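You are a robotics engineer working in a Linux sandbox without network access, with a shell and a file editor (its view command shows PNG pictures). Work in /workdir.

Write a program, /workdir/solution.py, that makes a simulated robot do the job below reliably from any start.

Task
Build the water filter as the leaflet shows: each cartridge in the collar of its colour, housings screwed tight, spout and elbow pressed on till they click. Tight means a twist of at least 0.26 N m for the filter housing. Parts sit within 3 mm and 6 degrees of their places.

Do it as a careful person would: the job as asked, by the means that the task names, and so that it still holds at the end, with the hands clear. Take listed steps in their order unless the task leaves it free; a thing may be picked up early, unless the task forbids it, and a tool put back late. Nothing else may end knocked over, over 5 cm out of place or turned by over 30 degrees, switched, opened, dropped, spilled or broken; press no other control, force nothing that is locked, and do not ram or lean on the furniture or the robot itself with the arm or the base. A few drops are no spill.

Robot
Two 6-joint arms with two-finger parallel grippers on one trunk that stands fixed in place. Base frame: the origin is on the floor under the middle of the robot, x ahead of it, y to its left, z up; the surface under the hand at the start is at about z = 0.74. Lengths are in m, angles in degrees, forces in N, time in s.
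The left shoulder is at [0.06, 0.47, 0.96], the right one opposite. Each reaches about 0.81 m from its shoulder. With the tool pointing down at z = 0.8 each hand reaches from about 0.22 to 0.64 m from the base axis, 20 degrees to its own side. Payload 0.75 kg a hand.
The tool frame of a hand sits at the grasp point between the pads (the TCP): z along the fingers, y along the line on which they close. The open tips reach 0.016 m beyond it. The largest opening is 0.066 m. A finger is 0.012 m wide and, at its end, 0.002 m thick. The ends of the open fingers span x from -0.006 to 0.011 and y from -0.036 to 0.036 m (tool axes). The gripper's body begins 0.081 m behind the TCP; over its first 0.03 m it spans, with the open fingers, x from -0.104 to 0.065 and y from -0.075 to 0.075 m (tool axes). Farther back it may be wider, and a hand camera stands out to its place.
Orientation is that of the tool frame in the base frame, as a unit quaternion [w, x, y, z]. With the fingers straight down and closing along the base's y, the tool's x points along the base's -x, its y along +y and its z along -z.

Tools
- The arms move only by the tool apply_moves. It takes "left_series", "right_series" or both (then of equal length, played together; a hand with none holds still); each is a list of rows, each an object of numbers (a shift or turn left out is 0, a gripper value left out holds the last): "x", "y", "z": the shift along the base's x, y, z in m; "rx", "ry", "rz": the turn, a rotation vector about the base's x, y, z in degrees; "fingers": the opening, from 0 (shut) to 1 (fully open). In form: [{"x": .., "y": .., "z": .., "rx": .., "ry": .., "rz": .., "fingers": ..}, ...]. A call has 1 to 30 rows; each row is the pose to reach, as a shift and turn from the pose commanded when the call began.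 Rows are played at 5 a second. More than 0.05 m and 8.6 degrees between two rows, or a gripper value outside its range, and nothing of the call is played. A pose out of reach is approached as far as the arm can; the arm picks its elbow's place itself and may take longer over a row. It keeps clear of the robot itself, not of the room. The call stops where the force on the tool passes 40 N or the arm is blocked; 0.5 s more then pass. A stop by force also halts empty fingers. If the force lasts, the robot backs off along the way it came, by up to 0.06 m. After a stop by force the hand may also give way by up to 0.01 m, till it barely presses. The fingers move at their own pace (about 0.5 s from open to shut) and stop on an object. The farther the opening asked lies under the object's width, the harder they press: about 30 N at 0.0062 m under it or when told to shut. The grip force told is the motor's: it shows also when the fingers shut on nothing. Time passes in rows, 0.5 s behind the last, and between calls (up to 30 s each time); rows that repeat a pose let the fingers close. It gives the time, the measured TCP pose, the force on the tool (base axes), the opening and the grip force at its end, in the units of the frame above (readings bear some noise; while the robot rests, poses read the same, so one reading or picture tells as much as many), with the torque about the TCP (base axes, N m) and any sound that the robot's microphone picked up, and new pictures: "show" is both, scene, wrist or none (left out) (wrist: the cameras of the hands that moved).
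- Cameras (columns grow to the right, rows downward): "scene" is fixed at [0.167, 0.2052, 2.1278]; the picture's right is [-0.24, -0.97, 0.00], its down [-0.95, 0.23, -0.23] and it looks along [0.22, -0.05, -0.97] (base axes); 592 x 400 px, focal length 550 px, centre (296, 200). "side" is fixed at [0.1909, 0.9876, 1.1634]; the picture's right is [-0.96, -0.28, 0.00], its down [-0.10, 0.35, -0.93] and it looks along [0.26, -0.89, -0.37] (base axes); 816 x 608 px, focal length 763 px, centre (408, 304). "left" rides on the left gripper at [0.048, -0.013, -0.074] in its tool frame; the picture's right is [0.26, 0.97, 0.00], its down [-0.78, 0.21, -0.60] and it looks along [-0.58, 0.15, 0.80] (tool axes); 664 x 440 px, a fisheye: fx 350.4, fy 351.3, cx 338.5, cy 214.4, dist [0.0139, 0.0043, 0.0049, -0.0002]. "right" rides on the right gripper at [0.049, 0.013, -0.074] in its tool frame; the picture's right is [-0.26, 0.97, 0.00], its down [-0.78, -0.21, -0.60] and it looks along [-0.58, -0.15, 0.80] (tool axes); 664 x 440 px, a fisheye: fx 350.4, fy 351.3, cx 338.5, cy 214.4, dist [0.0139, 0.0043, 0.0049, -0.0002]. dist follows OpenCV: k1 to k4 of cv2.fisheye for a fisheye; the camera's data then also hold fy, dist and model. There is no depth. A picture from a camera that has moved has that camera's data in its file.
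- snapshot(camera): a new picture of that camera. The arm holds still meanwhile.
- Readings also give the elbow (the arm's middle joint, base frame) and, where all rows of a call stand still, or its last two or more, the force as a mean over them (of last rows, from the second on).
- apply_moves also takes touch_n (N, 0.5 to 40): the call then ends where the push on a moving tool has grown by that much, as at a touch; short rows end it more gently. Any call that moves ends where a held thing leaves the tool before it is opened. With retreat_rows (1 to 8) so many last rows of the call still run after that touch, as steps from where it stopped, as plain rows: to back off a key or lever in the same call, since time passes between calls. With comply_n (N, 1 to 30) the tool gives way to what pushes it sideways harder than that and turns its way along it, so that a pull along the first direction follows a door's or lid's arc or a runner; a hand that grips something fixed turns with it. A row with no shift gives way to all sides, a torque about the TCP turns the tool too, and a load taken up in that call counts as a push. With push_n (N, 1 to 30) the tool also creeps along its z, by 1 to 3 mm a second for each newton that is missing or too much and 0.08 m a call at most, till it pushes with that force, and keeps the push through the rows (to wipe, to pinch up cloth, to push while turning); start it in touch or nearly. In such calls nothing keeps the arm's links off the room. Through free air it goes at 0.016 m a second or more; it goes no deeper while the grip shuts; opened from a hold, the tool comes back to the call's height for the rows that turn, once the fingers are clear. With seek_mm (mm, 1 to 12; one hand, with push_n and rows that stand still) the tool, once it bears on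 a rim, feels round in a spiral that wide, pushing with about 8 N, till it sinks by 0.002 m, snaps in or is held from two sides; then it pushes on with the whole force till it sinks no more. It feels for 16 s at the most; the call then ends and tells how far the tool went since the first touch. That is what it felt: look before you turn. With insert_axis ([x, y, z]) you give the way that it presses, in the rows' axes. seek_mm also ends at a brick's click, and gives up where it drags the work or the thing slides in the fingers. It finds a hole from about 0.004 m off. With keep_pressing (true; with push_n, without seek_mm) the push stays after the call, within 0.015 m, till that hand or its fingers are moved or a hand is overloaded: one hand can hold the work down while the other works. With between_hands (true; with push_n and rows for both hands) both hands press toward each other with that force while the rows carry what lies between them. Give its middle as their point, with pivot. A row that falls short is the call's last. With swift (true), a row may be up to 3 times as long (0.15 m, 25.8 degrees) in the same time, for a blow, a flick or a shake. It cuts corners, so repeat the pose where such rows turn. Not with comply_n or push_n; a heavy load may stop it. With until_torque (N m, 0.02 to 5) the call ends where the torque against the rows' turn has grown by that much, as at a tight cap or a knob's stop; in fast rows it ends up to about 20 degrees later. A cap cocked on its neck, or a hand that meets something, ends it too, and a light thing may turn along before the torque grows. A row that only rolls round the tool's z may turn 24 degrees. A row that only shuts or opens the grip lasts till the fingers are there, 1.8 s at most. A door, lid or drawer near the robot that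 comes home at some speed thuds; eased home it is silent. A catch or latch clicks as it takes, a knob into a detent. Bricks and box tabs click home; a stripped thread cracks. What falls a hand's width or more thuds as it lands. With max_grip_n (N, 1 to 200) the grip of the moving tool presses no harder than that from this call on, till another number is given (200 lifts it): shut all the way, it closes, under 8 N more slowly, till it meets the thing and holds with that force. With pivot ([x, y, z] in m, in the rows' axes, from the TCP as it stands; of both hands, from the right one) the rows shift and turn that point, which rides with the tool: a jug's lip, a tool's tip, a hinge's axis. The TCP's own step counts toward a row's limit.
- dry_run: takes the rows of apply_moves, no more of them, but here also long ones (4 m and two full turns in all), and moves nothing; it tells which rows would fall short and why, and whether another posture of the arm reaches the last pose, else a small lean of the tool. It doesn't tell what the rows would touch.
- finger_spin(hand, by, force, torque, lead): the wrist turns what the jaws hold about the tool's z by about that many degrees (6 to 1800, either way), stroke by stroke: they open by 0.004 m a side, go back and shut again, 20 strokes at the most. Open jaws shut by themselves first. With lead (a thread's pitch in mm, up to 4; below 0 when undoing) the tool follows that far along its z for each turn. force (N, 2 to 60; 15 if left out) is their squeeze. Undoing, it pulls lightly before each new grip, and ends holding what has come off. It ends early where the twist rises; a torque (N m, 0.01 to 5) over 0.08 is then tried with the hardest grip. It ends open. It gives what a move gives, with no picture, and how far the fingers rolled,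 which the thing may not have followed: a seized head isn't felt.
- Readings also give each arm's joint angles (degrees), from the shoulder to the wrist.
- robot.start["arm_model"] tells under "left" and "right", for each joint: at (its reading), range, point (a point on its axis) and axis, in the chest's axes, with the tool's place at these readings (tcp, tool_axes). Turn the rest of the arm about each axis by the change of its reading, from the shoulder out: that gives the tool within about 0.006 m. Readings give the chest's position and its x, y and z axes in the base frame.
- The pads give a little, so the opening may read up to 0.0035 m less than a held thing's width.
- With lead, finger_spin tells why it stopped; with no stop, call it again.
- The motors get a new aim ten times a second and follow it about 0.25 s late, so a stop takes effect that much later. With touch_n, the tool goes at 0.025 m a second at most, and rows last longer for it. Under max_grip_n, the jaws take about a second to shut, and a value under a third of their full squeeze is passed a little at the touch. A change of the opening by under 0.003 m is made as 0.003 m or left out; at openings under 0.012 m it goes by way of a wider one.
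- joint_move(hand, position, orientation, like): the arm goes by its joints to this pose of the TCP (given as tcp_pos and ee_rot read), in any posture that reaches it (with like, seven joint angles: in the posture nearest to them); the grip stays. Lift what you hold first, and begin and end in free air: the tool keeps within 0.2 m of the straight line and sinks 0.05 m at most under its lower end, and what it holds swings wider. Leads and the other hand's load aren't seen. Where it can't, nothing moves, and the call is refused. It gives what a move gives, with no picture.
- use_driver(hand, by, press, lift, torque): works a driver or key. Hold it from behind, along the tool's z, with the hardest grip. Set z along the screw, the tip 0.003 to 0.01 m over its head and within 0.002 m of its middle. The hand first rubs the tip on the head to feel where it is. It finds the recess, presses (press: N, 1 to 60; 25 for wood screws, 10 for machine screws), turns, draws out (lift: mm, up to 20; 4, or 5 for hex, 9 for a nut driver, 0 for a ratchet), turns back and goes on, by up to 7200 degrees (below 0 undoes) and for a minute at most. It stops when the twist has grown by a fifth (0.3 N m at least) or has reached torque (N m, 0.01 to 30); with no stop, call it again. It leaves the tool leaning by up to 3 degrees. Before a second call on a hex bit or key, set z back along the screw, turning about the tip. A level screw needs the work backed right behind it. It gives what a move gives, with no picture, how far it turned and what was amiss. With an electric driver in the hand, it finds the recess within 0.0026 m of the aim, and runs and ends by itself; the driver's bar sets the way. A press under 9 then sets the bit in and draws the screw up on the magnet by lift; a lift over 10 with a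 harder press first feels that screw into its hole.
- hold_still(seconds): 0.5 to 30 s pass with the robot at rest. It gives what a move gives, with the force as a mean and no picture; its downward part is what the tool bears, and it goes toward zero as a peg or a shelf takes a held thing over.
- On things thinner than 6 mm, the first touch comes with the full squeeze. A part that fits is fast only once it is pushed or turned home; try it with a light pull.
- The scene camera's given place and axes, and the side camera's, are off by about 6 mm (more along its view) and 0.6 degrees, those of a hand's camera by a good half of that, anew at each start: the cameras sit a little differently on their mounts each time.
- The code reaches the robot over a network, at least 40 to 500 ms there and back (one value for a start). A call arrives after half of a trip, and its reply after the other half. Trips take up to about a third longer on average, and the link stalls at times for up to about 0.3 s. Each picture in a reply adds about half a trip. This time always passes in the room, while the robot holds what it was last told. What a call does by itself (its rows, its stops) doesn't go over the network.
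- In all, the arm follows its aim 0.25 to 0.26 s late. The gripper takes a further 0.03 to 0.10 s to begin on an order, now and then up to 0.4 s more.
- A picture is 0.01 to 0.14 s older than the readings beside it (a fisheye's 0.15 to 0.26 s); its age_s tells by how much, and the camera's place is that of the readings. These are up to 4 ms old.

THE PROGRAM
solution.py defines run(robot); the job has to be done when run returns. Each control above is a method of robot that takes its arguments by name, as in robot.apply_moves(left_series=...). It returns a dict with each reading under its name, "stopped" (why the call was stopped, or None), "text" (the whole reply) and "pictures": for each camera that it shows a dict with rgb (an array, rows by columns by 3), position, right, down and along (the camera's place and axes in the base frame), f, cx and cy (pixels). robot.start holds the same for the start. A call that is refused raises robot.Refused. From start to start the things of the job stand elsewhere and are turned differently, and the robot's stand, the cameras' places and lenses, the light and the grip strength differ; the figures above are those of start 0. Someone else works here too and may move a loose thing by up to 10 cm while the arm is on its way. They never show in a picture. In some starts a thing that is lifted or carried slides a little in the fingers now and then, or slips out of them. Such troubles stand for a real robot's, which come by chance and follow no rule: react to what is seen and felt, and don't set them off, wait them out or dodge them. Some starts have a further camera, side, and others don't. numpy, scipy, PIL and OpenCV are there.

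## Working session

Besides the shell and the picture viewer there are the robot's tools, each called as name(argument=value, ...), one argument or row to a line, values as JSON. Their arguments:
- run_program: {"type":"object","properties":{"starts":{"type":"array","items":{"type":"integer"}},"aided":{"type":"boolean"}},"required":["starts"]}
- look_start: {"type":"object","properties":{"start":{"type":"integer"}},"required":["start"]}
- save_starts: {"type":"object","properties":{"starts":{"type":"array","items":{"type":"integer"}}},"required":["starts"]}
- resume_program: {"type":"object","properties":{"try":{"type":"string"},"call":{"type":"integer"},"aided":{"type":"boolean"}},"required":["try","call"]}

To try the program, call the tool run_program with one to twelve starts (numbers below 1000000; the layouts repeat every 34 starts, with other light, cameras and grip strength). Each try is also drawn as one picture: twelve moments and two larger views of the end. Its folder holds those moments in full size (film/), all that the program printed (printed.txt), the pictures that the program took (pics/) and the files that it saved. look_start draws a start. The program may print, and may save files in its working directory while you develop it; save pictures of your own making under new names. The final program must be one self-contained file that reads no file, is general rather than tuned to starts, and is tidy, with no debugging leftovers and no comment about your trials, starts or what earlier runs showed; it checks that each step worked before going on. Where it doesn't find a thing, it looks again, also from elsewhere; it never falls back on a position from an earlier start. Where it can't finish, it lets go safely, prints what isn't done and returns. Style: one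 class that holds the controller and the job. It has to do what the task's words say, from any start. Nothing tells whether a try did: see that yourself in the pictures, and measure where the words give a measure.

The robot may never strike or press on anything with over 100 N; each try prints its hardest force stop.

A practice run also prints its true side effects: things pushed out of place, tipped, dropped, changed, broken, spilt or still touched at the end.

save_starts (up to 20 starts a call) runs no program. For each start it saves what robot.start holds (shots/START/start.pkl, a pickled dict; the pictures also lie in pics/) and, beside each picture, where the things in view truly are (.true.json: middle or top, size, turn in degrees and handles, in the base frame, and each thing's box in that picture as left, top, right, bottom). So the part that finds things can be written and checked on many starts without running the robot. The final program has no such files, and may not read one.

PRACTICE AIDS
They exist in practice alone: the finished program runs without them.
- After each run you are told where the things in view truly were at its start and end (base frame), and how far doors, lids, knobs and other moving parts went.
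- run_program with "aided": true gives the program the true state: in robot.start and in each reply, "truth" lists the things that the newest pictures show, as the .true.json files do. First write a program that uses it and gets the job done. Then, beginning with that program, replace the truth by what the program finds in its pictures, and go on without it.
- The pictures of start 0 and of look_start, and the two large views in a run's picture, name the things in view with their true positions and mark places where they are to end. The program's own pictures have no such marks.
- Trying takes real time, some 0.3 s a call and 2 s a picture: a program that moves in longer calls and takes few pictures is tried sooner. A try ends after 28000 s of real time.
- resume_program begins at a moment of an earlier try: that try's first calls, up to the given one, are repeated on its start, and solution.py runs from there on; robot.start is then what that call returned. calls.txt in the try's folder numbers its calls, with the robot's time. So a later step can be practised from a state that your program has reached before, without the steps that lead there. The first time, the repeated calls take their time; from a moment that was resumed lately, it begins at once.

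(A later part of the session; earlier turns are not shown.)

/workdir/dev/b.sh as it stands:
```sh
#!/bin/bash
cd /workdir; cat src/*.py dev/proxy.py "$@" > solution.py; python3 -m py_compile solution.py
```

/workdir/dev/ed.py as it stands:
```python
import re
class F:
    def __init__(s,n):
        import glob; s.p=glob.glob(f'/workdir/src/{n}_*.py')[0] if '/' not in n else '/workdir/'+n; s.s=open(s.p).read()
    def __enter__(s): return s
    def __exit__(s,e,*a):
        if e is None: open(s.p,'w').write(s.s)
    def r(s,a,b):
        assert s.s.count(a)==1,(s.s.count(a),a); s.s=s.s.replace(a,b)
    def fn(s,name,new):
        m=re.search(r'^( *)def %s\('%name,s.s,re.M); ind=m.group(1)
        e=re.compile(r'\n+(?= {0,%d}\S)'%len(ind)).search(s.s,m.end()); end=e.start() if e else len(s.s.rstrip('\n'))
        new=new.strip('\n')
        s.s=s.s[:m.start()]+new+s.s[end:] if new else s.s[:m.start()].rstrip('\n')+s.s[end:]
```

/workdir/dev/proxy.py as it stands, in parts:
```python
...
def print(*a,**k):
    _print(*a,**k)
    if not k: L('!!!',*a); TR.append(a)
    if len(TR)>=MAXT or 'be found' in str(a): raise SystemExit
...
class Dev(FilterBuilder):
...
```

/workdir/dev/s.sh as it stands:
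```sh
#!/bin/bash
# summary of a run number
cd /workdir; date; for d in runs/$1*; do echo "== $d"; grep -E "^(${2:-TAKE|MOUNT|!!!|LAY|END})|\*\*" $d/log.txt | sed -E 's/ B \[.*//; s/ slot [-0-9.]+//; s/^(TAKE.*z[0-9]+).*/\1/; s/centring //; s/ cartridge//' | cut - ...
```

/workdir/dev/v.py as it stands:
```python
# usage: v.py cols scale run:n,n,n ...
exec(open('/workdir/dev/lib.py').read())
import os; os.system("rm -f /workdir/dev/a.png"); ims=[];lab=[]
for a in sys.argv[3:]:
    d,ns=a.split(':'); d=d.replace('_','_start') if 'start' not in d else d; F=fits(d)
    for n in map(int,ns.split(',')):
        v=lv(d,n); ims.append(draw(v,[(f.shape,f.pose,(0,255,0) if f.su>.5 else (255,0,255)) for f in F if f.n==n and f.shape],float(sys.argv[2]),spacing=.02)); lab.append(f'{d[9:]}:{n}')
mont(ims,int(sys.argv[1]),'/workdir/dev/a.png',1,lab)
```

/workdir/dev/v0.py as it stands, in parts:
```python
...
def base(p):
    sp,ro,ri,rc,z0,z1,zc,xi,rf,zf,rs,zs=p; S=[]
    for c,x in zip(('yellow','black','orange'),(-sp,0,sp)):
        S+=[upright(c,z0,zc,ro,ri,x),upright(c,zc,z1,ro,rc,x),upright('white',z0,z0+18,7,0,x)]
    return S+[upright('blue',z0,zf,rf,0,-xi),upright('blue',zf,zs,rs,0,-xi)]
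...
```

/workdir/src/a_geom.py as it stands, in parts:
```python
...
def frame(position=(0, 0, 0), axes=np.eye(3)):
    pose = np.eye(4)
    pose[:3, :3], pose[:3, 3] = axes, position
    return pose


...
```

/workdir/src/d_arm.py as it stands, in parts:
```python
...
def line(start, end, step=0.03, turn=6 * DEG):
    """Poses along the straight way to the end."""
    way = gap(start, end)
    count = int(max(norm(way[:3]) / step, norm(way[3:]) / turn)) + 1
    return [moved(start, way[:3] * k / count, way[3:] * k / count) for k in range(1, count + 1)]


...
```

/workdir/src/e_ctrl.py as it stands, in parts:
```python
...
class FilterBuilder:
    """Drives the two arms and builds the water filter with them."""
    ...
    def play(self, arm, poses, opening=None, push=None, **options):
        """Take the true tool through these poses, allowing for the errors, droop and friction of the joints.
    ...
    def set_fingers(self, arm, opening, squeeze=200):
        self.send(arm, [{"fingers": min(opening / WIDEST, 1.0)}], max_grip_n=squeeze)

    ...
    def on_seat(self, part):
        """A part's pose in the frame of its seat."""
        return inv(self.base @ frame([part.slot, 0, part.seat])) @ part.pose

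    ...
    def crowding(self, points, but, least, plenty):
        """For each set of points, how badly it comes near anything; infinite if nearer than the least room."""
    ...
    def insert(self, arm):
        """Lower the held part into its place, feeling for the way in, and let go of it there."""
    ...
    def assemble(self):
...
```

View /workdir/dev/a.png

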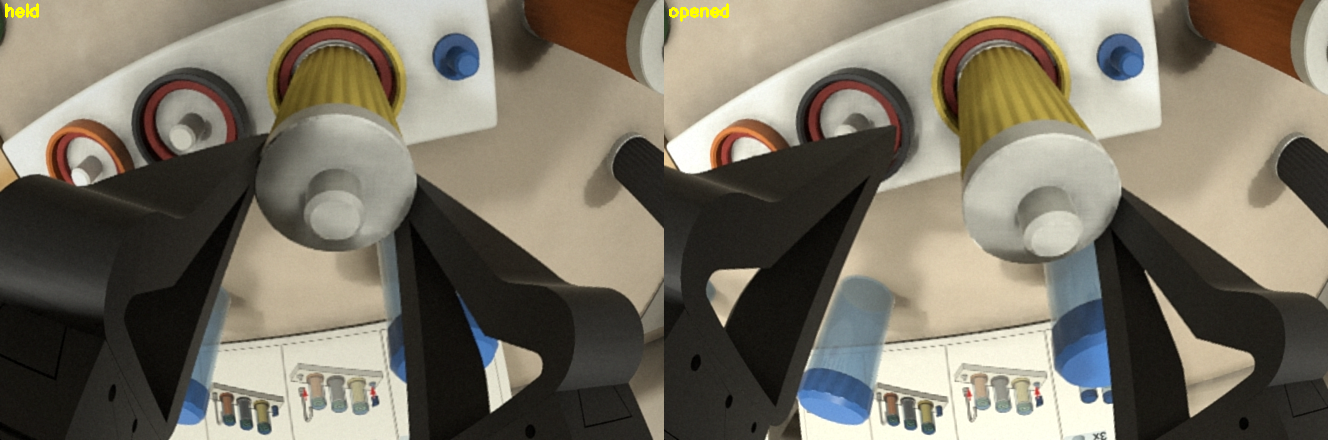

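```bash
cd /workdir && cat > solution.py <<'E'
import pickle
def run(robot):
    def t():
        r=robot.snapshot(camera='left'); return [x['tilt'] for x in r['truth'] if 'sediment' in x['name']][0]
    robot.apply_moves(left_series=[{'fingers':62/66}])
    for name,f,dz in (('hard',200,0),('soft',14,0),('cap',200,.011)):
      o=[]
      robot.apply_moves(left_series=[dict(z=dz+.002),dict(z=dz+.002),dict(z=dz)])
      for k in range(26):
        r=robot.apply_moves(left_series=[{'fingers':0},{'fingers':0}],max_grip_n=f)
        robot.apply_moves(left_series=[{'fingers':62/66}]); o.append(t())
        robot.apply_moves(left_series=[{'rz':1.3*(-1 if name=='soft' else 1)}])
      print(name,*o,r['left_grip_width'],r['left_tcp_pos'])
E
```

```text
(no output)
```

resume_program(
  try="022_start2",
  call=126,
  aided=true,
)

```text
start 2: the program ran to its end; ended at 745 s after 316 calls; force stops 0; side effects: none; picture: runs/027_start2/film.png
truly, at the start (base frame, m): filter base middle [0.459, 0.104, 0.763], turned -88.0 degrees; housing seal middle [0.341, 0.406, 0.743], turned -105.0 degrees; sediment cartridge middle [0.568, 0.318, 0.795], turned 88.0 degrees; centring ring middle [0.343, 0.137, 0.746], turned -102.0 degrees; housing seal middle [0.324, 0.237, 0.743], turned -84.0 degrees; carbon cartridge middle [0.551, 0.399, 0.795], turned -113.0 degrees; centring ring middle [0.329, -0.042, 0.746], turned 153.0 degrees; housing seal middle [0.289, 0.325, 0.743], turned -88.0 degrees; resin cartridge middle [0.436, 0.317, 0.795], turned -106.0 degrees; centring ring middle [0.384, -0.214, 0.746], turned -116.0 degrees; filter housing middle [0.576, 0.214, 0.798], turned -114.0 degrees; filter housing middle [0.619, 0.019, 0.798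], turned -121.0 degrees; filter housing middle [0.571, -0.21, 0.798], turned 109.0 degrees; inlet elbow middle [0.355, 0.314, 0.755], turned -53.0 degrees; swivel spout middle [0.381, -0.178, 0.752], turned 77.0 degrees; knurled clamp nut middle [0.393, -0.285, 0.753], turned -90.0 degrees
truly, at the end (base frame, m): filter base middle [0.459, 0.104, 0.763], turned -88.0 degrees; housing seal middle [0.458, 0.103, 0.769], turned -165.0 degrees; sediment cartridge middle [0.457, 0.186, 0.821], turned 64.0 degrees; centring ring middle [0.343, 0.137, 0.746], turned -102.0 degrees; housing seal middle [0.46, 0.022, 0.769], turned 117.0 degrees; carbon cartridge middle [0.551, 0.399, 0.795], turned -113.0 degrees; centring ring middle [0.329, -0.042, 0.746], turned 153.0 degrees; housing seal middle [0.456, 0.185, 0.769], turned -134.0 degrees; resin cartridge middle [0.436, 0.317, 0.795], turned -106.0 degrees; centring ring middle [0.384, -0.214, 0.746], turned -116.0 degrees; filter housing middle [0.576, 0.214, 0.798], turned -114.0 degrees; filter housing middle [0.619, 0.019, 0.798], turned -121.0 degrees; filter housing middle [0.571, -0.21, 0.798], turned 109.0 degrees; inlet elbow middle [0.355, 0.314, 0.755], turned -53.0 degrees; swivel spout middle [0.381, -0.178, 0.752], turned 77.0 degrees; spout holder middle [0.448, -0.118, 0.751], turned -90.0 degrees
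hard 0 0 0 0 0 0 0 0 0 0 0 0 0 0 0 0 0 0 0 0 0 0 0 0 0 0 0.0382 [0.4592, 0.1863, 0.859]
soft 0 0 0 0 0 0 0 0 0 0 0 0 0 0 0 0 0 0 0 0 0 0 0 0 0 0 0.0391 [0.4592, 0.1858, 0.856]
cap 0 0 0 8 8 8 0 0 0 0 0 0 0 0 0 0 0 0 0 0 0 0 0 0 0 0 0.0393 [0.459, 0.1866, 0.8692]
```

```bash
cd /workdir && cat > solution.py <<'E'
import pickle
def run(robot):
    def t():
        r=robot.snapshot(camera='left'); return [(x['tilt'],round(x['centre'][2]*1e3-821)) for x in r['truth'] if 'sediment' in x['name']][0]
    for k in range(10):
      robot.apply_moves(left_series=[{'fingers':1}]); o=[t()]; n=0
      while o[-1][0]>2 and n<6:
        robot.apply_moves(left_series=[dict(x=.0019,y=.0035)]); o.append(t()); n+=1
      if n: robot.apply_moves(left_series=[dict(x=-.0019*n,y=-.0035*n)])
      print(*o,end=' | ')
      robot.apply_moves(left_series=[{'fingers':0},{'fingers':0}])
E
```

```text
(no output)
```

resume_program(
  try="022_start2",
  call=126,
  aided=true,
)

```text
start 2: the program ran to its end; ended at 350 s after 30 calls; force stops 0; side effects: wf sediment is still touched; picture: runs/028_start2/film.png
truly, at the start (base frame, m): filter base middle [0.459, 0.104, 0.763], turned -88.0 degrees; housing seal middle [0.341, 0.406, 0.743], turned -105.0 degrees; sediment cartridge middle [0.568, 0.318, 0.795], turned 88.0 degrees; centring ring middle [0.343, 0.137, 0.746], turned -102.0 degrees; housing seal middle [0.324, 0.237, 0.743], turned -84.0 degrees; carbon cartridge middle [0.551, 0.399, 0.795], turned -113.0 degrees; centring ring middle [0.329, -0.042, 0.746], turned 153.0 degrees; housing seal middle [0.289, 0.325, 0.743], turned -88.0 degrees; resin cartridge middle [0.436, 0.317, 0.795], turned -106.0 degrees; centring ring middle [0.384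, -0.214, 0.746], turned -116.0 degrees; filter housing middle [0.576, 0.214, 0.798], turned -114.0 degrees; filter housing middle [0.619, 0.019, 0.798], turned -121.0 degrees; filter housing middle [0.571, -0.21, 0.798], turned 109.0 degrees; inlet elbow middle [0.355, 0.314, 0.755], turned -53.0 degrees; swivel spout middle [0.381, -0.178, 0.752], turned 77.0 degrees; knurled clamp nut middle [0.393, -0.285, 0.753], turned -90.0 degrees
truly, at the end (base frame, m): filter base middle [0.459, 0.104, 0.763], turned -88.0 degrees; housing seal middle [0.458, 0.103, 0.769], turned -165.0 degrees; sediment cartridge middle [0.456, 0.185, 0.822], turned 62.0 degrees; centring ring middle [0.343, 0.137, 0.746], turned -102.0 degrees; housing seal middle [0.46, 0.022, 0.769], turned 117.0 degrees; carbon cartridge middle [0.551, 0.399, 0.795], turned -113.0 degrees; centring ring middle [0.329, -0.042, 0.746], turned 153.0 degrees; housing seal middle [0.457, 0.186, 0.769], turned -135.0 degrees; resin cartridge middle [0.436, 0.317, 0.795], turned -106.0 degrees; centring ring middle [0.384, -0.214, 0.746], turned -116.0 degrees; filter housing middle [0.576, 0.214, 0.798], turned -114.0 degrees; filter housing middle [0.619, 0.019, 0.798], turned -121.0 degrees; filter housing middle [0.571, -0.21, 0.798], turned 109.0 degrees; inlet elbow middle [0.355, 0.314, 0.755], turned -53.0 degrees; swivel spout middle [0.381, -0.178, 0.752], turned 77.0 degrees; spout holder middle [0.448, -0.118, 0.751], turned -90.0 degrees
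(0, 0) | (0, 0) | (0, 0) | (0, 0) | (0, 0) | (0, 0) | (0, 0) | (0, 0) | (0, 0) | (0, 0) |
```

```bash
cd /workdir && python3 - <<'E'
import sys; sys.path.insert(0,'dev')
from ed import F
with F('e') as f:
    f.r("MM / 2, part.margin, MM)","MM / 2, 1, part.margin, MM)")
    f.fn('let_go','''
    def let_go(self, arm, sway=False):
        """Open the fingers and back away; a sway frees a part on a peg that clings to one of them."""
        part, pose = arm.load, arm.pose
        part.pose, arm.load = pose @ inv(arm.hold), None
        self.set_fingers(arm, WIDEST if sway else part.opening)
        swaying = [pose @ frame(0.006 * side * Y) for side in (1, 1, 0, -1, -1, 0) if sway]
        self.play(arm, swaying + line(pose, pose @ BACKED, 0.015))
''')
    f.r("""            else:
                return self.let_go(arm)
        raise RuntimeError(f"the {part.name} didn't go in")""","""            else:
                return self.let_go(arm, sway=part.release == part.seat)
        raise RuntimeError(f"the {part.name} didn't go in")""")
    f.r("if self.on_seat(part)[2, 3] > 0.003:","if self.on_seat(part)[2, 3] > 0.004:")
E
cat > dev/xs.py <<'E'

# last step only, with virtual housings
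def _assemble(s):
    s.steps=s.steps[-1:]; FilterBuilder.assemble(s)
Dev.assemble=_assemble
def _crowd(s,*a):
    real=s.things
    s.things=lambda but=None: real(but)+[(HOUSING,s.base@frame([x,0,.032])) for x in COLLARS.values()]
    try: return FilterBuilder.crowding(s,*a)
    finally: del s.things
Dev.crowding=_crowd
MAXT=4
E
dev/b.sh dev/xs.py
```

```text
(no output)
```

run_program(
  starts=[4,5,6],
  aided=true,
)

```text
start 4: the program ran to its end; ended at 264 s after 116 calls; force stops 0; side effects: none; picture: runs/029_start4/film.png
truly, at the start (base frame, m): filter base middle [0.453, 0.11, 0.763], turned -90.0 degrees; housing seal middle [0.329, 0.301, 0.743], turned 150.0 degrees; sediment cartridge middle [0.586, 0.423, 0.795], turned 60.0 degrees; centring ring middle [0.328, 0.073, 0.746], turned -76.0 degrees; housing seal middle [0.318, 0.188, 0.743], turned 65.0 degrees; carbon cartridge middle [0.573, -0.008, 0.795], turned -98.0 degrees; centring ring middle [0.399, -0.199, 0.746], turned -152.0 degrees; housing seal middle [0.499, 0.352, 0.743], turned -11.0 degrees; resin cartridge middle [0.627, 0.246, 0.795], turned -47.0 degrees; centring ring middle [0.326, -0.008, 0.746], turned 67.0 degrees; filter housing middle [0.591, -0.203, 0.798], turned -177.0 degrees; filter housing middle [0.638, 0.17, 0.798], turned -173.0 degrees; filter housing middle [0.627, -0.082, 0.798], turned -14.0 degrees; inlet elbow middle [0.383, 0.383, 0.755], turned 75.0 degrees; swivel spout middle [0.446, -0.155, 0.752], turned 128.0 degrees; knurled clamp nut middle [0.393, -0.285, 0.753], turned -90.0 degrees
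truly, at the end (base frame, m): filter base middle [0.453, 0.11, 0.763], turned -90.0 degrees; housing seal middle [0.329, 0.301, 0.743], turned 150.0 degrees; sediment cartridge middle [0.586, 0.423, 0.795], turned 60.0 degrees; centring ring middle [0.328, 0.073, 0.746], turned -76.0 degrees; housing seal middle [0.318, 0.188, 0.743], turned 65.0 degrees; carbon cartridge middle [0.573, -0.008, 0.795], turned -98.0 degrees; centring ring middle [0.399, -0.199, 0.746], turned -152.0 degrees; housing seal middle [0.499, 0.352, 0.743], turned -11.0 degrees; resin cartridge middle [0.627, 0.246, 0.795], turned -47.0 degrees; centring ring middle [0.326, -0.008, 0.746], turned 67.0 degrees; filter housing middle [0.591, -0.203, 0.798], turned -177.0 degrees; filter housing middle [0.638, 0.17, 0.798], turned -173.0 degrees; filter housing middle [0.627, -0.082, 0.798], turned -14.0 degrees; inlet elbow middle [0.383, 0.383, 0.755], turned 75.0 degrees; swivel spout middle [0.491, -0.094, 0.749], turned -179.0 degrees; spout holder middle [0.45, -0.116, 0.751], turned -85.0 degrees
Trying again: the spout has shifted.
Trying again: the spout has shifted.
Trying again: the spout has shifted.
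Trying again: the spout has shifted.

start 5: the program ran to its end; ended at 525 s after 247 calls; force stops 0; side effects: none; picture: runs/029_start5/film.png
truly, at the start (base frame, m): filter base middle [0.448, 0.178, 0.763], turned -89.0 degrees; housing seal middle [0.445, 0.42, 0.743], turned 46.0 degrees; sediment cartridge middle [0.625, 0.319, 0.795], turned 157.0 degrees; centring ring middle [0.324, -0.172, 0.746], turned 160.0 degrees; housing seal middle [0.294, 0.291, 0.743], turned 176.0 degrees; carbon cartridge middle [0.609, 0.413, 0.795], turned -30.0 degrees; centring ring middle [0.338, 0.074, 0.746], turned -108.0 degrees; housing seal middle [0.334, 0.208, 0.743], turned 118.0 degrees; resin cartridge middle [0.539, 0.407, 0.795], turned -74.0 degrees; centring ring middle [0.342, -0.068, 0.746], turned 53.0 degrees; filter housing middle [0.585, 0.227, 0.798], turned -125.0 degrees; filter housing middle [0.592, 0.083, 0.798], turned -81.0 degrees; filter housing middle [0.556, -0.039, 0.798], turned -26.0 degrees; inlet elbow middle [0.343, 0.399, 0.755], turned -10.0 degrees; swivel spout middle [0.374, -0.062, 0.749], turned 45.0 degrees; spout holder middle [0.448, -0.068, 0.751], turned -90.0 degrees
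truly, at the end (base frame, m): filter base middle [0.448, 0.178, 0.763], turned -89.0 degrees; housing seal middle [0.445, 0.42, 0.743], turned 46.0 degrees; sediment cartridge middle [0.625, 0.319, 0.795], turned 157.0 degrees; centring ring middle [0.324, -0.172, 0.746], turned 160.0 degrees; housing seal middle [0.294, 0.291, 0.743], turned 176.0 degrees; carbon cartridge middle [0.609, 0.413, 0.795], turned -30.0 degrees; centring ring middle [0.338, 0.074, 0.746], turned -108.0 degrees; housing seal middle [0.334, 0.208, 0.743], turned 118.0 degrees; resin cartridge middle [0.539, 0.407, 0.795], turned -74.0 degrees; centring ring middle [0.342, -0.068, 0.746], turned 53.0 degrees; filter housing middle [0.585, 0.227, 0.798], turned -125.0 degrees; filter housing middle [0.592, 0.083, 0.798], turned -81.0 degrees; filter housing middle [0.556, -0.039, 0.798], turned -26.0 degrees; inlet elbow middle [0.453, 0.322, 0.785], turned -85.0 degrees; swivel spout middle [0.426, 0.035, 0.848], turned -89.0 degrees; tall thumb nut middle [0.328, 0.617, 0.775], turned -90.0 degrees
Trying again: the spout has shifted.
Trying again: the fingers didn't close on the spout.
Trying again: the elbow isn't in its place.
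Not mounted: seal, seal, seal, yellow cartridge, black cartridge, orange cartridge, centring ring, centring ring, centring ring, housing, housing, housing

start 6: the program ran to its end; ended at 196 s after 65 calls; force stops 0; side effects: none; picture: runs/029_start6/film.png
truly, at the start (base frame, m): filter base middle [0.503, 0.11, 0.763], turned -90.0 degrees; housing seal middle [0.344, 0.33, 0.743], turned -92.0 degrees; sediment cartridge middle [0.669, 0.33, 0.795], turned -170.0 degrees; centring ring middle [0.369, 0.1, 0.746], turned 170.0 degrees; housing seal middle [0.397, 0.206, 0.743], turned -143.0 degrees; carbon cartridge middle [0.604, 0.229, 0.795], turned 39.0 degrees; centring ring middle [0.384, 0.011, 0.746], turned 8.0 degrees; housing seal middle [0.637, 0.075, 0.743], turned -107.0 degrees; resin cartridge middle [0.425, 0.406, 0.795], turned -14.0 degrees; centring ring middle [0.396, -0.115, 0.746], turned 6.0 degrees; filter housing middle [0.535, 0.406, 0.798], turned -10.0 degrees; filter housing middle [0.709, -0.136, 0.798], turned -89.0 degrees; filter housing middle [0.628, -0.046, 0.798], turned 141.0 degrees; inlet elbow middle [0.359, 0.399, 0.755], turned -125.0 degrees; swivel spout middle [0.567, -0.163, 0.749], turned 119.0 degrees; spout holder middle [0.498, -0.118, 0.751], turned -90.0 degrees
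truly, at the end (base frame, m): filter base middle [0.503, 0.11, 0.763], turned -90.0 degrees; housing seal middle [0.344, 0.33, 0.743], turned -92.0 degrees; sediment cartridge middle [0.669, 0.33, 0.795], turned -170.0 degrees; centring ring middle [0.369, 0.1, 0.746], turned 170.0 degrees; housing seal middle [0.397, 0.206, 0.743], turned -143.0 degrees; carbon cartridge middle [0.604, 0.229, 0.795], turned 39.0 degrees; centring ring middle [0.384, 0.011, 0.746], turned 8.0 degrees; housing seal middle [0.637, 0.075, 0.743], turned -107.0 degrees; resin cartridge middle [0.425, 0.406, 0.795], turned -14.0 degrees; centring ring middle [0.396, -0.115, 0.746], turned 6.0 degrees; filter housing middle [0.535, 0.406, 0.798], turned -10.0 degrees; filter housing middle [0.709, -0.136, 0.798], turned -89.0 degrees; filter housing middle [0.628, -0.046, 0.798], turned 141.0 degrees; inlet elbow middle [0.359, 0.399, 0.755], turned -125.0 degrees; swivel spout middle [0.567, -0.163, 0.749], turned 119.0 degrees; new cartridge middle [0.548, -0.285, 0.776], turned -90.0 degrees
Trying again: the elbow isn't where it was.
Trying again: the elbow isn't where it was.
Trying again: the elbow isn't where it was.
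Trying again: the elbow isn't where it was.
```

```bash
cd /workdir && dev/s.sh 029 'TAKE|TOOK|MOUNT|!!!|LAY|END|FOUND sp'
```

```text
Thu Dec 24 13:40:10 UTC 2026
== runs/029_start4
FOUND spout [462.9 -234.2 751.2] [-0.5 0.9 0. ] true [122. -7.] foot 0 yaw 218 tilt 89 err [1.3 -5.9 1.4]
TAKE spout left tilt 46 z105
TOOK w8.3 true [124. -8.] foot 0 yaw 206 tilt 89 err [-4.1 -3.7 0.1]
MOUNT spout True [-0.2 -1.6 -0.7 -0.8 -0.5 -4.9] true [61. 38.] foot -7 yaw -89 tilt 93 err [-63.9 -63. 98.3]
TAKE spout right tilt 14 z138
MOUNT spout True [2.1 -1.5 -0.2 -0.7 -0.7 -16.5] true [61. 38.] foot -7 yaw -89 tilt 93 err [-66.7 -62.1 98.7]
!!! Trying again: the spout has shifted.
TAKE spout right tilt -14 z138
MOUNT spout True [1.3 0. -0.3 -0.8 -0.4 119.6] true [61. 38.] foot -7 yaw -89 tilt 93 err [-39.4 -25.7 98.7]
!!! Trying again: the spout has shifted.
TAKE spout right tilt 29 z138
MOUNT spout True [0.7 -1.4 0.1 -0.8 0.7 135. ] true [61. 38.] foot -7 yaw -89 tilt 93 err [-43.4 -21.1 98.7]
!!! Trying again: the spout has shifted.
TAKE spout left tilt 45 z138
MOUNT spout True [2.2 1.9 -1.1 2. 1.2 -147.9] true [61. 38.] foot -7 yaw -89 tilt 93 err [-73.4 -17. 97.8]
!!! Trying again: the spout has shifted.
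== runs/029_start5
FOUND spout [324.2 5.9 752.5] [0.8 -0.6 0. ] true [95.7 -78.2] foot -11 yaw 134 tilt 88 err [-2.1 -2. 3.8]
TAKE spout right tilt -14 z44
TOOK w8.6 true [94.7 -78.2] foot -10 yaw 133 tilt 88 err [-2.1 -4. 2.2]
MOUNT spout True [1. -0.5 0. 0.2 -0.6 -179.5] true [25.3 15.1] foot 28 yaw 119 tilt 3 err [-24.7 9.6 -0.4]
TAKE spout left tilt 15 z138
MOUNT spout True [0.6 0.4 -0. -0.2 -0.3 118.4] true [25.3 15.1] foot 28 yaw 119 tilt 3 err [-3.3 -3.2 -0.2]
!!! Trying again: the spout has shifted.
TAKE spout left tilt 30 z138
MOUNT spout True [0.7 -2.5 0.5 -1.1 1.3 116.9] true [25.3 15.1] foot 28 yaw 119 tilt 3 err [-3. -4.6 0.1]
TOOK w8.6 true [25.3 15.1] foot 28 yaw 119 tilt 3 err [-3. -4.6 0.1]
MOUNT spout True [-0. 0.3 0.1 0.7 -1.2 59.3] true [24.8 -13.9] foot 28 yaw 61 tilt 3 err [-4.5 0.1 -0.2]
TAKE spout right tilt 30 z138
MOUNT spout True [-3. -1.4 0.3 0.6 1.9 52.4] true [24.8 -13.9] foot 28 yaw 61 tilt 3 err [-5.7 -2.1 -0.6]
TOOK w8.6 true [24.8 -13.9] foot 28 yaw 61 tilt 3 err [-5.7 -2.1 -0.6]
c[131] r 9 t357 4.0s [452.9 28.8 920.2] F [2. 4. 1.] Mz 0.0 w0.0/20 ** stopped in row 7 (right hand): the held thing left the tool; the commanded pose is now the measured
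MOUNT spout True [1.9 1.3 -0.1 0.2 -0.5 31. ] true [19.7 -20.8] foot 28 yaw 41 tilt 3 err [-5.6 0.6 -0.4]
TAKE spout right tilt 30 z138
MOUNT spout True [1.5 1.6 -0. 0.8 -0.7 40.7] true [19.7 -20.8] foot 28 yaw 41 tilt 3 err [-2.6 2.4 -0.5]
TOOK w8.3 true [18.7 -20.8] foot 28 yaw 41 tilt 3 err [-1.6 2.4 -0.5]
c[145] r 7 t373 2.7s [449.3 30.9 921.6] F [0. -0. 1.] Mz -0.03 w0.0/20 ** stopped in row 4 (right hand): the held thing left the tool; the commanded pose is now the measu
MOUNT spout True [1.6 0.1 -0.1 -0.4 -0.7 27.1] true [12.6 -25.7] foot 28 yaw 28 tilt 4 err [-0.8 4.2 -0.2]
TAKE spout left tilt 29 z138
MOUNT spout True [-1.1 -0.2 0.2 0.3 0.7 22.7] true [12.6 -25.7] foot 28 yaw 28 tilt 4 err [-3.2 2.6 -0.2]
c[175] l 1 200 t417 2.2s [453.7 42.9 913.4] F [-2. 3. -1.] Mz 0.02 w0.0/19 ** stopped in row 1 (left hand): the held thing left the tool; the commanded pose is now the me
!!! Trying again: the fingers didn't close on the spout.
MOUNT spout True [1.4 -0.4 -0.5 -0.1 -1.3 26.4] true [12.6 -25.7] foot 28 yaw 28 tilt 4 err [-2. 3. -0.6]
FOUND spout [451.3 35.3 769.5] [-0. 0. 1.] true [12.6 -25.7] foot 28 yaw 28 tilt 4 err [-2. 3. -0.6]
TAKE spout left tilt -15 z138
MOUNT spout True [1.6 -1.9 -0.8 -1.1 -1.8 27.3] true [12.6 -25.7] foot 28 yaw 28 tilt 4 err [-2.4 2.8 -0.4]
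TOOK w8.8 true [10.6 -25.7] foot 29 yaw 27 tilt 3 err [-0.4 2.8 -1.4]
c[196] l 2 t445 1.5s [445.9 39.2 912.9] F [-3. 4. 10.] Mz 0.07 w8.8/25 ** heard: snap
MOUNT spout True [-0.6 0.4 0. 0. -0.2 2.7] true [-0.4 -24.5] foot 30 yaw 1 tilt 0 err [0.7 0.3 -0.3]
TAKE elbow left tilt 20 z20
TOOK w21.8 true [-79.8 -100.1] foot 0 yaw 79 tilt 0 err [1.9 0.5 -1.4]
MOUNT elbow True [-0. 0.1 0.2 0.9 -0.7 -30.1] true [3.1 4.4] foot 31 yaw -28 tilt 0 err [0.4 1.9 -0.8]
TAKE elbow left tilt 36 z20
MOUNT elbow True [-0.7 -0.4 0.9 1.7 -2. -31.1] true [3.1 4.4] foot 31 yaw -28 tilt 0 err [-0.5 1.2 0.1]
TOOK w22.1 true [3.1 5.4] foot 31 yaw -28 tilt 1 err [-0.6 0.2 0.1]
MOUNT elbow True [-0.6 0.1 0.5 2.4 -1. -9.4] true [0.1 5.5] foot 31 yaw -7 tilt 0 err [0.3 1.4 -0.3]
TAKE elbow left tilt 22 z20
MOUNT elbow False [-0.6 0.1 0.5 2.4 -1. -9.4] true [0.1 5.5] foot 31 yaw -7 tilt 0 err [0.3 1.4 -0.3]
!!! Trying again: the elbow isn't in its place.
MOUNT elbow True [-0.2 -1.1 0.3 -1.5 -0.2 -7.8] true [0.1 5.5] foot 31 yaw -7 tilt 0 err [0.7 1.2 -1. ]
TAKE elbow left tilt 42 z20
MOUNT elbow True [-2. -1.6 1.4 1.5 -1.2 -10.6] true [0.1 5.5] foot 31 yaw -7 tilt 0 err [-1.1 -0.1 0.5]
TOOK w21.8 true [1.1 6.5] foot 32 yaw -7 tilt 0 err [-2.1 -1.1 -0.5]
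c[241] l 2 t514 2.0s [444.3 334.6 800.1] F [-6. 4. 14.] Mz -0.04 w21.8/25 ** heard: snap
MOUNT elbow True [-0.4 -0.1 -0.5 2.5 -1.3 1.3] true [-0.9 7.5] foot 30 yaw 4 tilt 0 err [-0. -0.8 -0.3]
!!! Not mounted: seal, seal, seal, yellow, black cartridge, orange cartridge, ring, centring ring, centring ring, housing, housing, housing
== runs/029_start6
FOUND spout [552.2 -86.6 747.7] [0.5 -0.8 -0. ] true [130. 64.] foot -7 yaw 209 tilt 93 err [1.7 -2.3 -3.3]
TAKE elbow right tilt 0 z20
!!! Trying again: the elbow isn't where it was.
MOUNT elbow False [546. 41.5 -29.8 -0. -0. 0.2] true [-146. -144.] foot 0 yaw -35 tilt 0 err [692. 192.9 0.1]
TAKE elbow right tilt 0 z20
!!! Trying again: the elbow isn't where it was.
MOUNT elbow False [545.9 40.3 -29.7 -0. 0.1 1.1] true [-146. -144.] foot 0 yaw -35 tilt 0 err [691.8 191.8 0.2]
TAKE elbow right tilt 20 z20
!!! Trying again: the elbow isn't where it was.
MOUNT elbow False [545.9 40.7 -29.9 -0. 0. 1.7] true [-146. -144.] foot 0 yaw -35 tilt 0 err [691.7 192.1 -0.1]
TAKE elbow right tilt 0 z20
!!! Trying again: the elbow isn't where it was.
```

```bash
cd /workdir && awk '/FOUND elbow/{f=1} f' runs/029_start4/log.txt | grep -vE "^c\[[0-9]+\] [lr] 1 t|snap (l|r)" | cut -c1-130 | head -64
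```

```text
FOUND elbow [498. -291.5 739.9] [0. 0. 1.] true [-130. -70.] foot 0 yaw 165 tilt 0 err [675.6 118.9 -0.2] B [0.453, 0.11] -90.0
S scene spout 0.64 [456. -238.] 0.43 [518. -308.] 0.41 [240. 197.] 2.3s
S 29 spout 0.66 [465. -231.] 0.21 [398. -128.] 0.6s
F 29 spout 0.57 [0. -1.1 -0.1 -0. 0. 0.2]
c[42] r 13 t129 6.2s [370.9 -145.7 940.2] F [-6. -8. -1.] Mz 0.11 w66.0/0
c[44] r 24 t134 6.0s [412.6 -236.2 933.9] F [8. 7. 0.] Mz -0.1 w66.0/0
F 45 spout 0.52 [0.1 -1.4 -0.9 -0.1 0.9 0.2]
F 45 spout 0.63 [0.3 0. -2.8 1.2 1.6 1.2]
FOUND spout [462.9 -234.2 751.2] [-0.5 0.9 0. ] true [122. -7.] foot 0 yaw 218 tilt 89 err [1.3 -5.9 1.4] B [0.453, 0.11] -90.0
STATE 45 real 220
TAKE spout left slot 0.143 tilt 46 z105 [-66. 77. -52. 42. 28. -30.]
c[46] r 25 t144 9.3s [253.1 -702.1 1080.3] F [0. 0. -5.] Mz 0.08 w66.0/0
c[47] l 30 t151 8.5s [488.9 3. 937.8] F [-7. 10. 1.] Mz 0.04 w66.0/0
c[48] l 9 t153 2.3s [373.3 -119.8 803.9] F [-2. 5. 3.] Mz 0.05 w66.0/0
S 49 spout 0.67 [465. -230.] 0.0s
F 49 spout 0.71 [-0.9 -0.6 -0.3 -0. 0. -1.7]
c[50] l 1 200 t155 1.3s [372.8 -119.4 803.2] F [-2. 5. 4.] Mz 0.08 w28.1/0
c[51] l 6 t157 2.0s [404.9 -135.5 762. ] F [-5. 15. 5.] Mz -0.07 w28.1/0
go 2 [-1.3 -0.4 -0.2 0.2 0.1 0.1]
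c[53] l 1 200 t158 1.2s [406.6 -135.8 762.8] F [-3. 4. 4.] Mz 0.08 w8.3/33
TOOK w8.3 true [124. -8.] foot 0 yaw 206 tilt 89 err [-4.1 -3.7 0.1] B [0.453, 0.11] -90.0
c[54] l 28 t165 9.8s [445.6 -28.4 905.8] F [0. -2. 2.] Mz 0.03 w8.3/33
F 55 spout 0.61 [0.1 0. -0.1 0.6 -0.1 0.3]
F 55 ? 0.93 [1.3 -0.3 0.1 0. 0. -0.2]
c[56] l 4 t167 2.7s [445. -30.1 899.4] F [-1. 0. 4.] Mz -0.13 w8.3/32
c[60] l 4 t171 2.1s [444.5 -27.8 899.6] F [-2. 3. 5.] Mz 0.06 w8.3/33
c[64] l 4 t175 2.7s [446. -28.6 899.9] F [-0. -0. 6.] Mz -0.12 w8.3/33
go 12 [1. -1.5 3.7 -0.4 -0.7 -0. ]
c[68] l 7 t179 3.7s [449.2 -28.8 899.4] F [-3. 5. 12.] Mz -0.1 w8.3/33
c[69] l 2 t180 2.2s [449.6 -27.8 902. ] F [1. -6. -4.] Mz 0.02 w8.3/34
F 70 spout 0.45 [0.2 -0.2 -0.1 -0.7 0.1 -0.2]
F 70 ? 0.88 [0.2 -0.1 -0. 0. 0. -0. ]
c[71] l 4 t182 3.0s [442.9 -29.1 890.7] F [-5. 6. 2.] Mz 0.07 w8.3/33
c[75] l 4 t186 2.3s [447.5 -27.3 899.2] F [0. -3. 3.] Mz 0.03 w8.3/33
c[79] l 4 t190 2.7s [448.2 -27. 898.1] F [-0. -3. 3.] Mz 0.01 w8.3/33
go 12 [-0.4 1.2 -4. 0.1 0.2 -0.3]
c[83] l 4 t194 2.5s [446.9 -25.9 883.4] F [-1. -1. 4.] Mz 0.04 w8.3/33
c[84] l 2 t196 3.1s [447.5 -27. 883. ] F [-6. 12. 6.] Mz 0.07 w8.3/33
c[85] l 4 t197 2.1s [446.8 -26.8 900.4] F [1. 0. -6.] Mz -0.03 w8.3/33
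F 86 spout 0.47 [0.2 0.1 -0.2 0.2 0.2 -0.1]
F 86 ? 0.89 [-0.4 -0. -0. 0. 0. -0. ]
c[87] l 4 t199 3.8s [447.1 -26. 896.8] F [0. -2. 2.] Mz 0.04 w8.3/33
c[91] l 4 t203 2.8s [448.8 -27.9 898.1] F [-0. -2. 3.] Mz 0.04 w8.3/33
go 6 [0.7 -0.1 0.4 -0.1 0. -0.2]
c[93] l 6 t206 3.2s [449.1 -27.2 884.7] F [2. -1. 2.] Mz 0.0 w8.3/33
c[94] l 3 t207 3.0s [449. -27.6 882.8] F [-0. -0. 6.] Mz 0.08 w8.3/33
c[95] l 4 t209 2.4s [448.7 -28.2 901.9] F [-0. -0. -6.] Mz 0.02 w8.3/33
F 96 spout 0.50 [0.1 0.1 -0.2 -0. -0.2 -0.3]
F 96 ? 0.88 [0.2 -0.1 0. 0. 0. 0. ]
c[97] l 4 t210 3.0s [444.6 -28.5 897. ] F [-1. 1. 3.] Mz -0.06 w8.3/34
go 2 [-0.4 -0.1 0.2 0.1 -0.1 0.2]
c[99] l 6 t213 2.8s [444.7 -27.2 884.9] F [0. -2. 3.] Mz 0.03 w8.3/33
c[100] l 3 t214 2.5s [445. -27.4 878.9] F [-2. 4. 5.] Mz 0.03 w8.3/33
c[101] l 1 200 t216 3.2s [445. -27.2 878.9] F [-1. 1. 0.] Mz -0.11 w28.3/0
c[102] l 5 t218 2.0s [411.8 -23.7 915.6] F [7. -13. -2.] Mz -0.15 w28.3/0
F 103 ? 0.99 [-0.2 0. 0.1 -0. -0. 0.1]
S 103 spout 0.14 [457. -32.] 0.7s
F 103 spout 0.49 [-0.6 0.3 -0.4 -0.4 0.8 1. ]
MOUNT spout True [-0.2 -1.6 -0.7 -0.8 -0.5 -4.9] true [61. 38.] foot -7 yaw -89 tilt 93 err [-63.9 -63. 98.3] B [0.453, 0.11] -90.
STATE 103 real 369
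TAKE spout right slot 0.143 tilt 14 z138 [52. 59. -58. -12. 82. 58.]
c[104] l 30 t226 8.7s [358.1 666.9 1072.2] F [8. 4. 4.] Mz -0.08 w28.3/0
c[105] l 7 t228 2.0s [255.3 696.7 1083.2] F [5. 6. 4.] Mz -0.06 w28.3/0
c[106] r 30 t235 6.7s [435.8 -22.8 969.5] F [-10. -14. -4.] Mz 0.09 w66.0/0
```

```bash
cd /workdir && python3 dev/v.py 2 1 029_4:45,49,55,86,103,107; grep -E "elbow" runs/029_start4/log.txt | cut -c1-140;  grep -E "elbow" runs/029_start6/log.txt | cut -c1-140|head -12; grep -hE "^[SF] \S+ elbow" runs/022*/log.txt runs/029_start5/log.txt| cut -c1-80
```

```text
S scene elbow 0.63 [502. -285.] 0.39 [392. 385.] 0.29 [510. -315.] 0.4s
S 41 elbow 0.72 [499. -290.] 0.07 [521. -312.] 0.1s
F 41 elbow 0.60 [-0.6 -1. -0.1 -0. 0. 2.7]
FOUND elbow [498. -291.5 739.9] [0. 0. 1.] true [-130. -70.] foot 0 yaw 165 tilt 0 err [675.6 118.9 -0.2] B [0.453, 0.11] -90.0
S scene elbow 0.57 [555. -280.] 0.34 [560. -310.] 0.17 [360. 407.] 0.4s
S 43 elbow 0.75 [551. -291.] 0.26 [573. -267.] 0.1s
F 43 elbow 0.46 [-1.6 -2.4 -0.1 0. 0. 4.2]
F 43 elbow 0.25 [1.6 0.6 0.3 -0. -0. -0.3]
S 43 elbow 0.76 [553. -293.] 0.11 [571. -319.] 0.1s
F 43 elbow 0.56 [-0.6 -1.2 0.2 -0. 0. 0.3]
FOUND elbow [552.1 -294. 740.2] [0. 0. 1.] true [-146. -144.] foot 0 yaw -35 tilt 0 err [692. 192.9 0.1] B [0.503, 0.11] -90.0
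TAKE elbow right slot -0.143 tilt 0 z20 [20. 60. -31. -0. 61. -16.]
S 51 elbow 0.62 [548. -292.] 0.0s
F 51 elbow 0.37 [2.3 -1. 0.3 0.2 -0. 8.2]
!!! Trying again: the elbow isn't where it was.
MOUNT elbow False [546. 41.5 -29.8 -0. -0. 0.2] true [-146. -144.] foot 0 yaw -35 tilt 0 err [692. 192.9 0.1] B [0.503, 0.11] -90.0
S scene elbow 0.65 [448. -332.] 0.44 [480. 292.] 0.35 [455. 275.] 0.3s
S 31 elbow 0.60 [451. -344.] 0.09 [429. -322.] 0.1s
F 31 elbow 0.40 [-4.1 0.1 -0.4 -0. 0. -3.4]
F 31 elbow 0.00 [0. 0. 0. 0. 0. 0.]
S 44 elbow 0.83 [463. 279.] 0.33 [493. 273.] 0.1s
F 44 elbow 0.69 [4.1 0.7 0.4 -0. 0. 0.9]
S scene elbow 0.34 [502. -300.] 0.21 [340. 312.] 0.17 [512. -270.] 0.4s
S 36 elbow 0.71 [507. -281.] 0.34 [489. -307.] 0.1s
F 36 elbow 0.40 [2.2 -0.7 0.1 -0.1 -0. 1.6]
F 36 elbow 0.27 [0.9 0.3 0.1 -0. 0. 0.2]
S 21 elbow 0.72 [353. 318.] 0.16 [327. 334.] 0.1s
F 21 elbow 0.58 [1.5 0.6 0.3 -0. -0. 0.6]
S scene elbow 0.72 [507. -292.] 0.59 [640. 300.] 0.34 [525. -318.] 0.4s
S 39 elbow 0.70 [507. -282.] 0.31 [523. -308.] 0.1s
F 39 elbow 0.53 [0.8 -0.8 -0.1 -0. -0. 0. ]
F 39 elbow 0.26 [-2.2 -0.3 -0.2 -0. 0. -2.8]
S 33 elbow 0.69 [515. -296.] 0.33 [487. -284.] 0.1s
F 33 elbow 0.48 [-3.5 -1.1 -0.6 -0. 0. -0.6]
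F 33 elbow 0.31 [4.5 -1.9 0.9 0. -0. -3.1]
S 42 elbow 0.59 [636. 301.] 0.17 [656. 325.] 0.1s
F 42 elbow 0.89 [-0.1 0.6 -0.6 0. -0. -2.8]
S scene elbow 0.28 [330. 405.] 0.22 [507. -225.] 0.21 [358. 382.] 0.3s
S 45 elbow 0.62 [339. 392.] 0.14 [351. 420.] 0.1s
F 45 elbow 0.93 [0.3 1. -0.7 0. -0.1 1.2]
S 203 elbow 0.67 [342. 393.] 0.0s
F 203 elbow 0.64 [-0.6 -1.2 -0.4 0.4 -0. 1.1]
F 210 elbow 0.42 [-0.2 0.3 0.4 1.3 -2.4 -0.3]
S 217 elbow 0.60 [443. 322.] 0.3s
F 217 elbow 0.53 [0.2 0.7 0.3 -0.9 -0.7 4.2]
S 219 elbow 0.66 [443. 322.] 0.3s
F 219 elbow 0.59 [-0.5 1.7 1.2 -2.4 -1.1 3.2]
S 228 elbow 0.73 [443. 323.] 0.3s
F 228 elbow 0.71 [-0.5 0.6 0.8 -1.2 -2.3 -1.9]
S 230 elbow 0.67 [443. 322.] 0.3s
F 230 elbow 0.52 [-2.1 2.3 1.4 3.3 3.1 1.5]
S 232 elbow 0.66 [443. 322.] 0.3s
F 232 elbow 0.70 [-0.7 -0.3 0.1 -0.2 1.5 -3.4]
S 234 elbow 0.65 [442. 322.] 0.3s
F 234 elbow 0.54 [-2. 2.7 1.6 -1.4 -1.4 3. ]
S 245 elbow 0.85 [443. 322.] 0.3s
F 245 elbow 0.76 [-0.7 0.3 -0.2 -1.2 -2.5 -3.3]Traceback (most recent call last):
  File "/workdir/dev/v.py", line 7, in <module>
    v=lv(d,n); ims.append(draw(v,[(f.shape,f.pose,(0,255,0) if f.su>.5 else (255,0,255)) for f in F if f.n==n and f.shape],float(sys.argv[2]),spacing=.02)); lab.append(f'{d[9:]}:{n}')
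  File "<string>", line 34, in lv
  File "<string>", line 8, in load
FileNotFoundError: [Errno 2] No such file or directory: '/workdir/runs/029_start4/v107.pkl'
```

View /workdir/dev/a.png

```text
The path /workdir/dev/a.png does not exist. Please provide a valid path.
```

```bash
cd /workdir && python3 dev/v.py 2 1 029_4:41,49,55,86,103,109
```

```text
Traceback (most recent call last):
  File "/workdir/dev/v.py", line 7, in <module>
    v=lv(d,n); ims.append(draw(v,[(f.shape,f.pose,(0,255,0) if f.su>.5 else (255,0,255)) for f in F if f.n==n and f.shape],float(sys.argv[2]),spacing=.02)); lab.append(f'{d[9:]}:{n}')
  File "<string>", line 34, in lv
  File "<string>", line 8, in load
FileNotFoundError: [Errno 2] No such file or directory: '/workdir/runs/029_start4/v109.pkl'
```

View /workdir/dev/a.png

```text
The path /workdir/dev/a.png does not exist. Please provide a valid path.
```

```bash
cd /workdir && ls runs/029_start4 | grep v1; python3 dev/v.py 2 1 029_4:41,49,55,86,103,108
```

```text
v103.pkl
v108.pkl
v110.pkl
v112.pkl
v116.pkl
```

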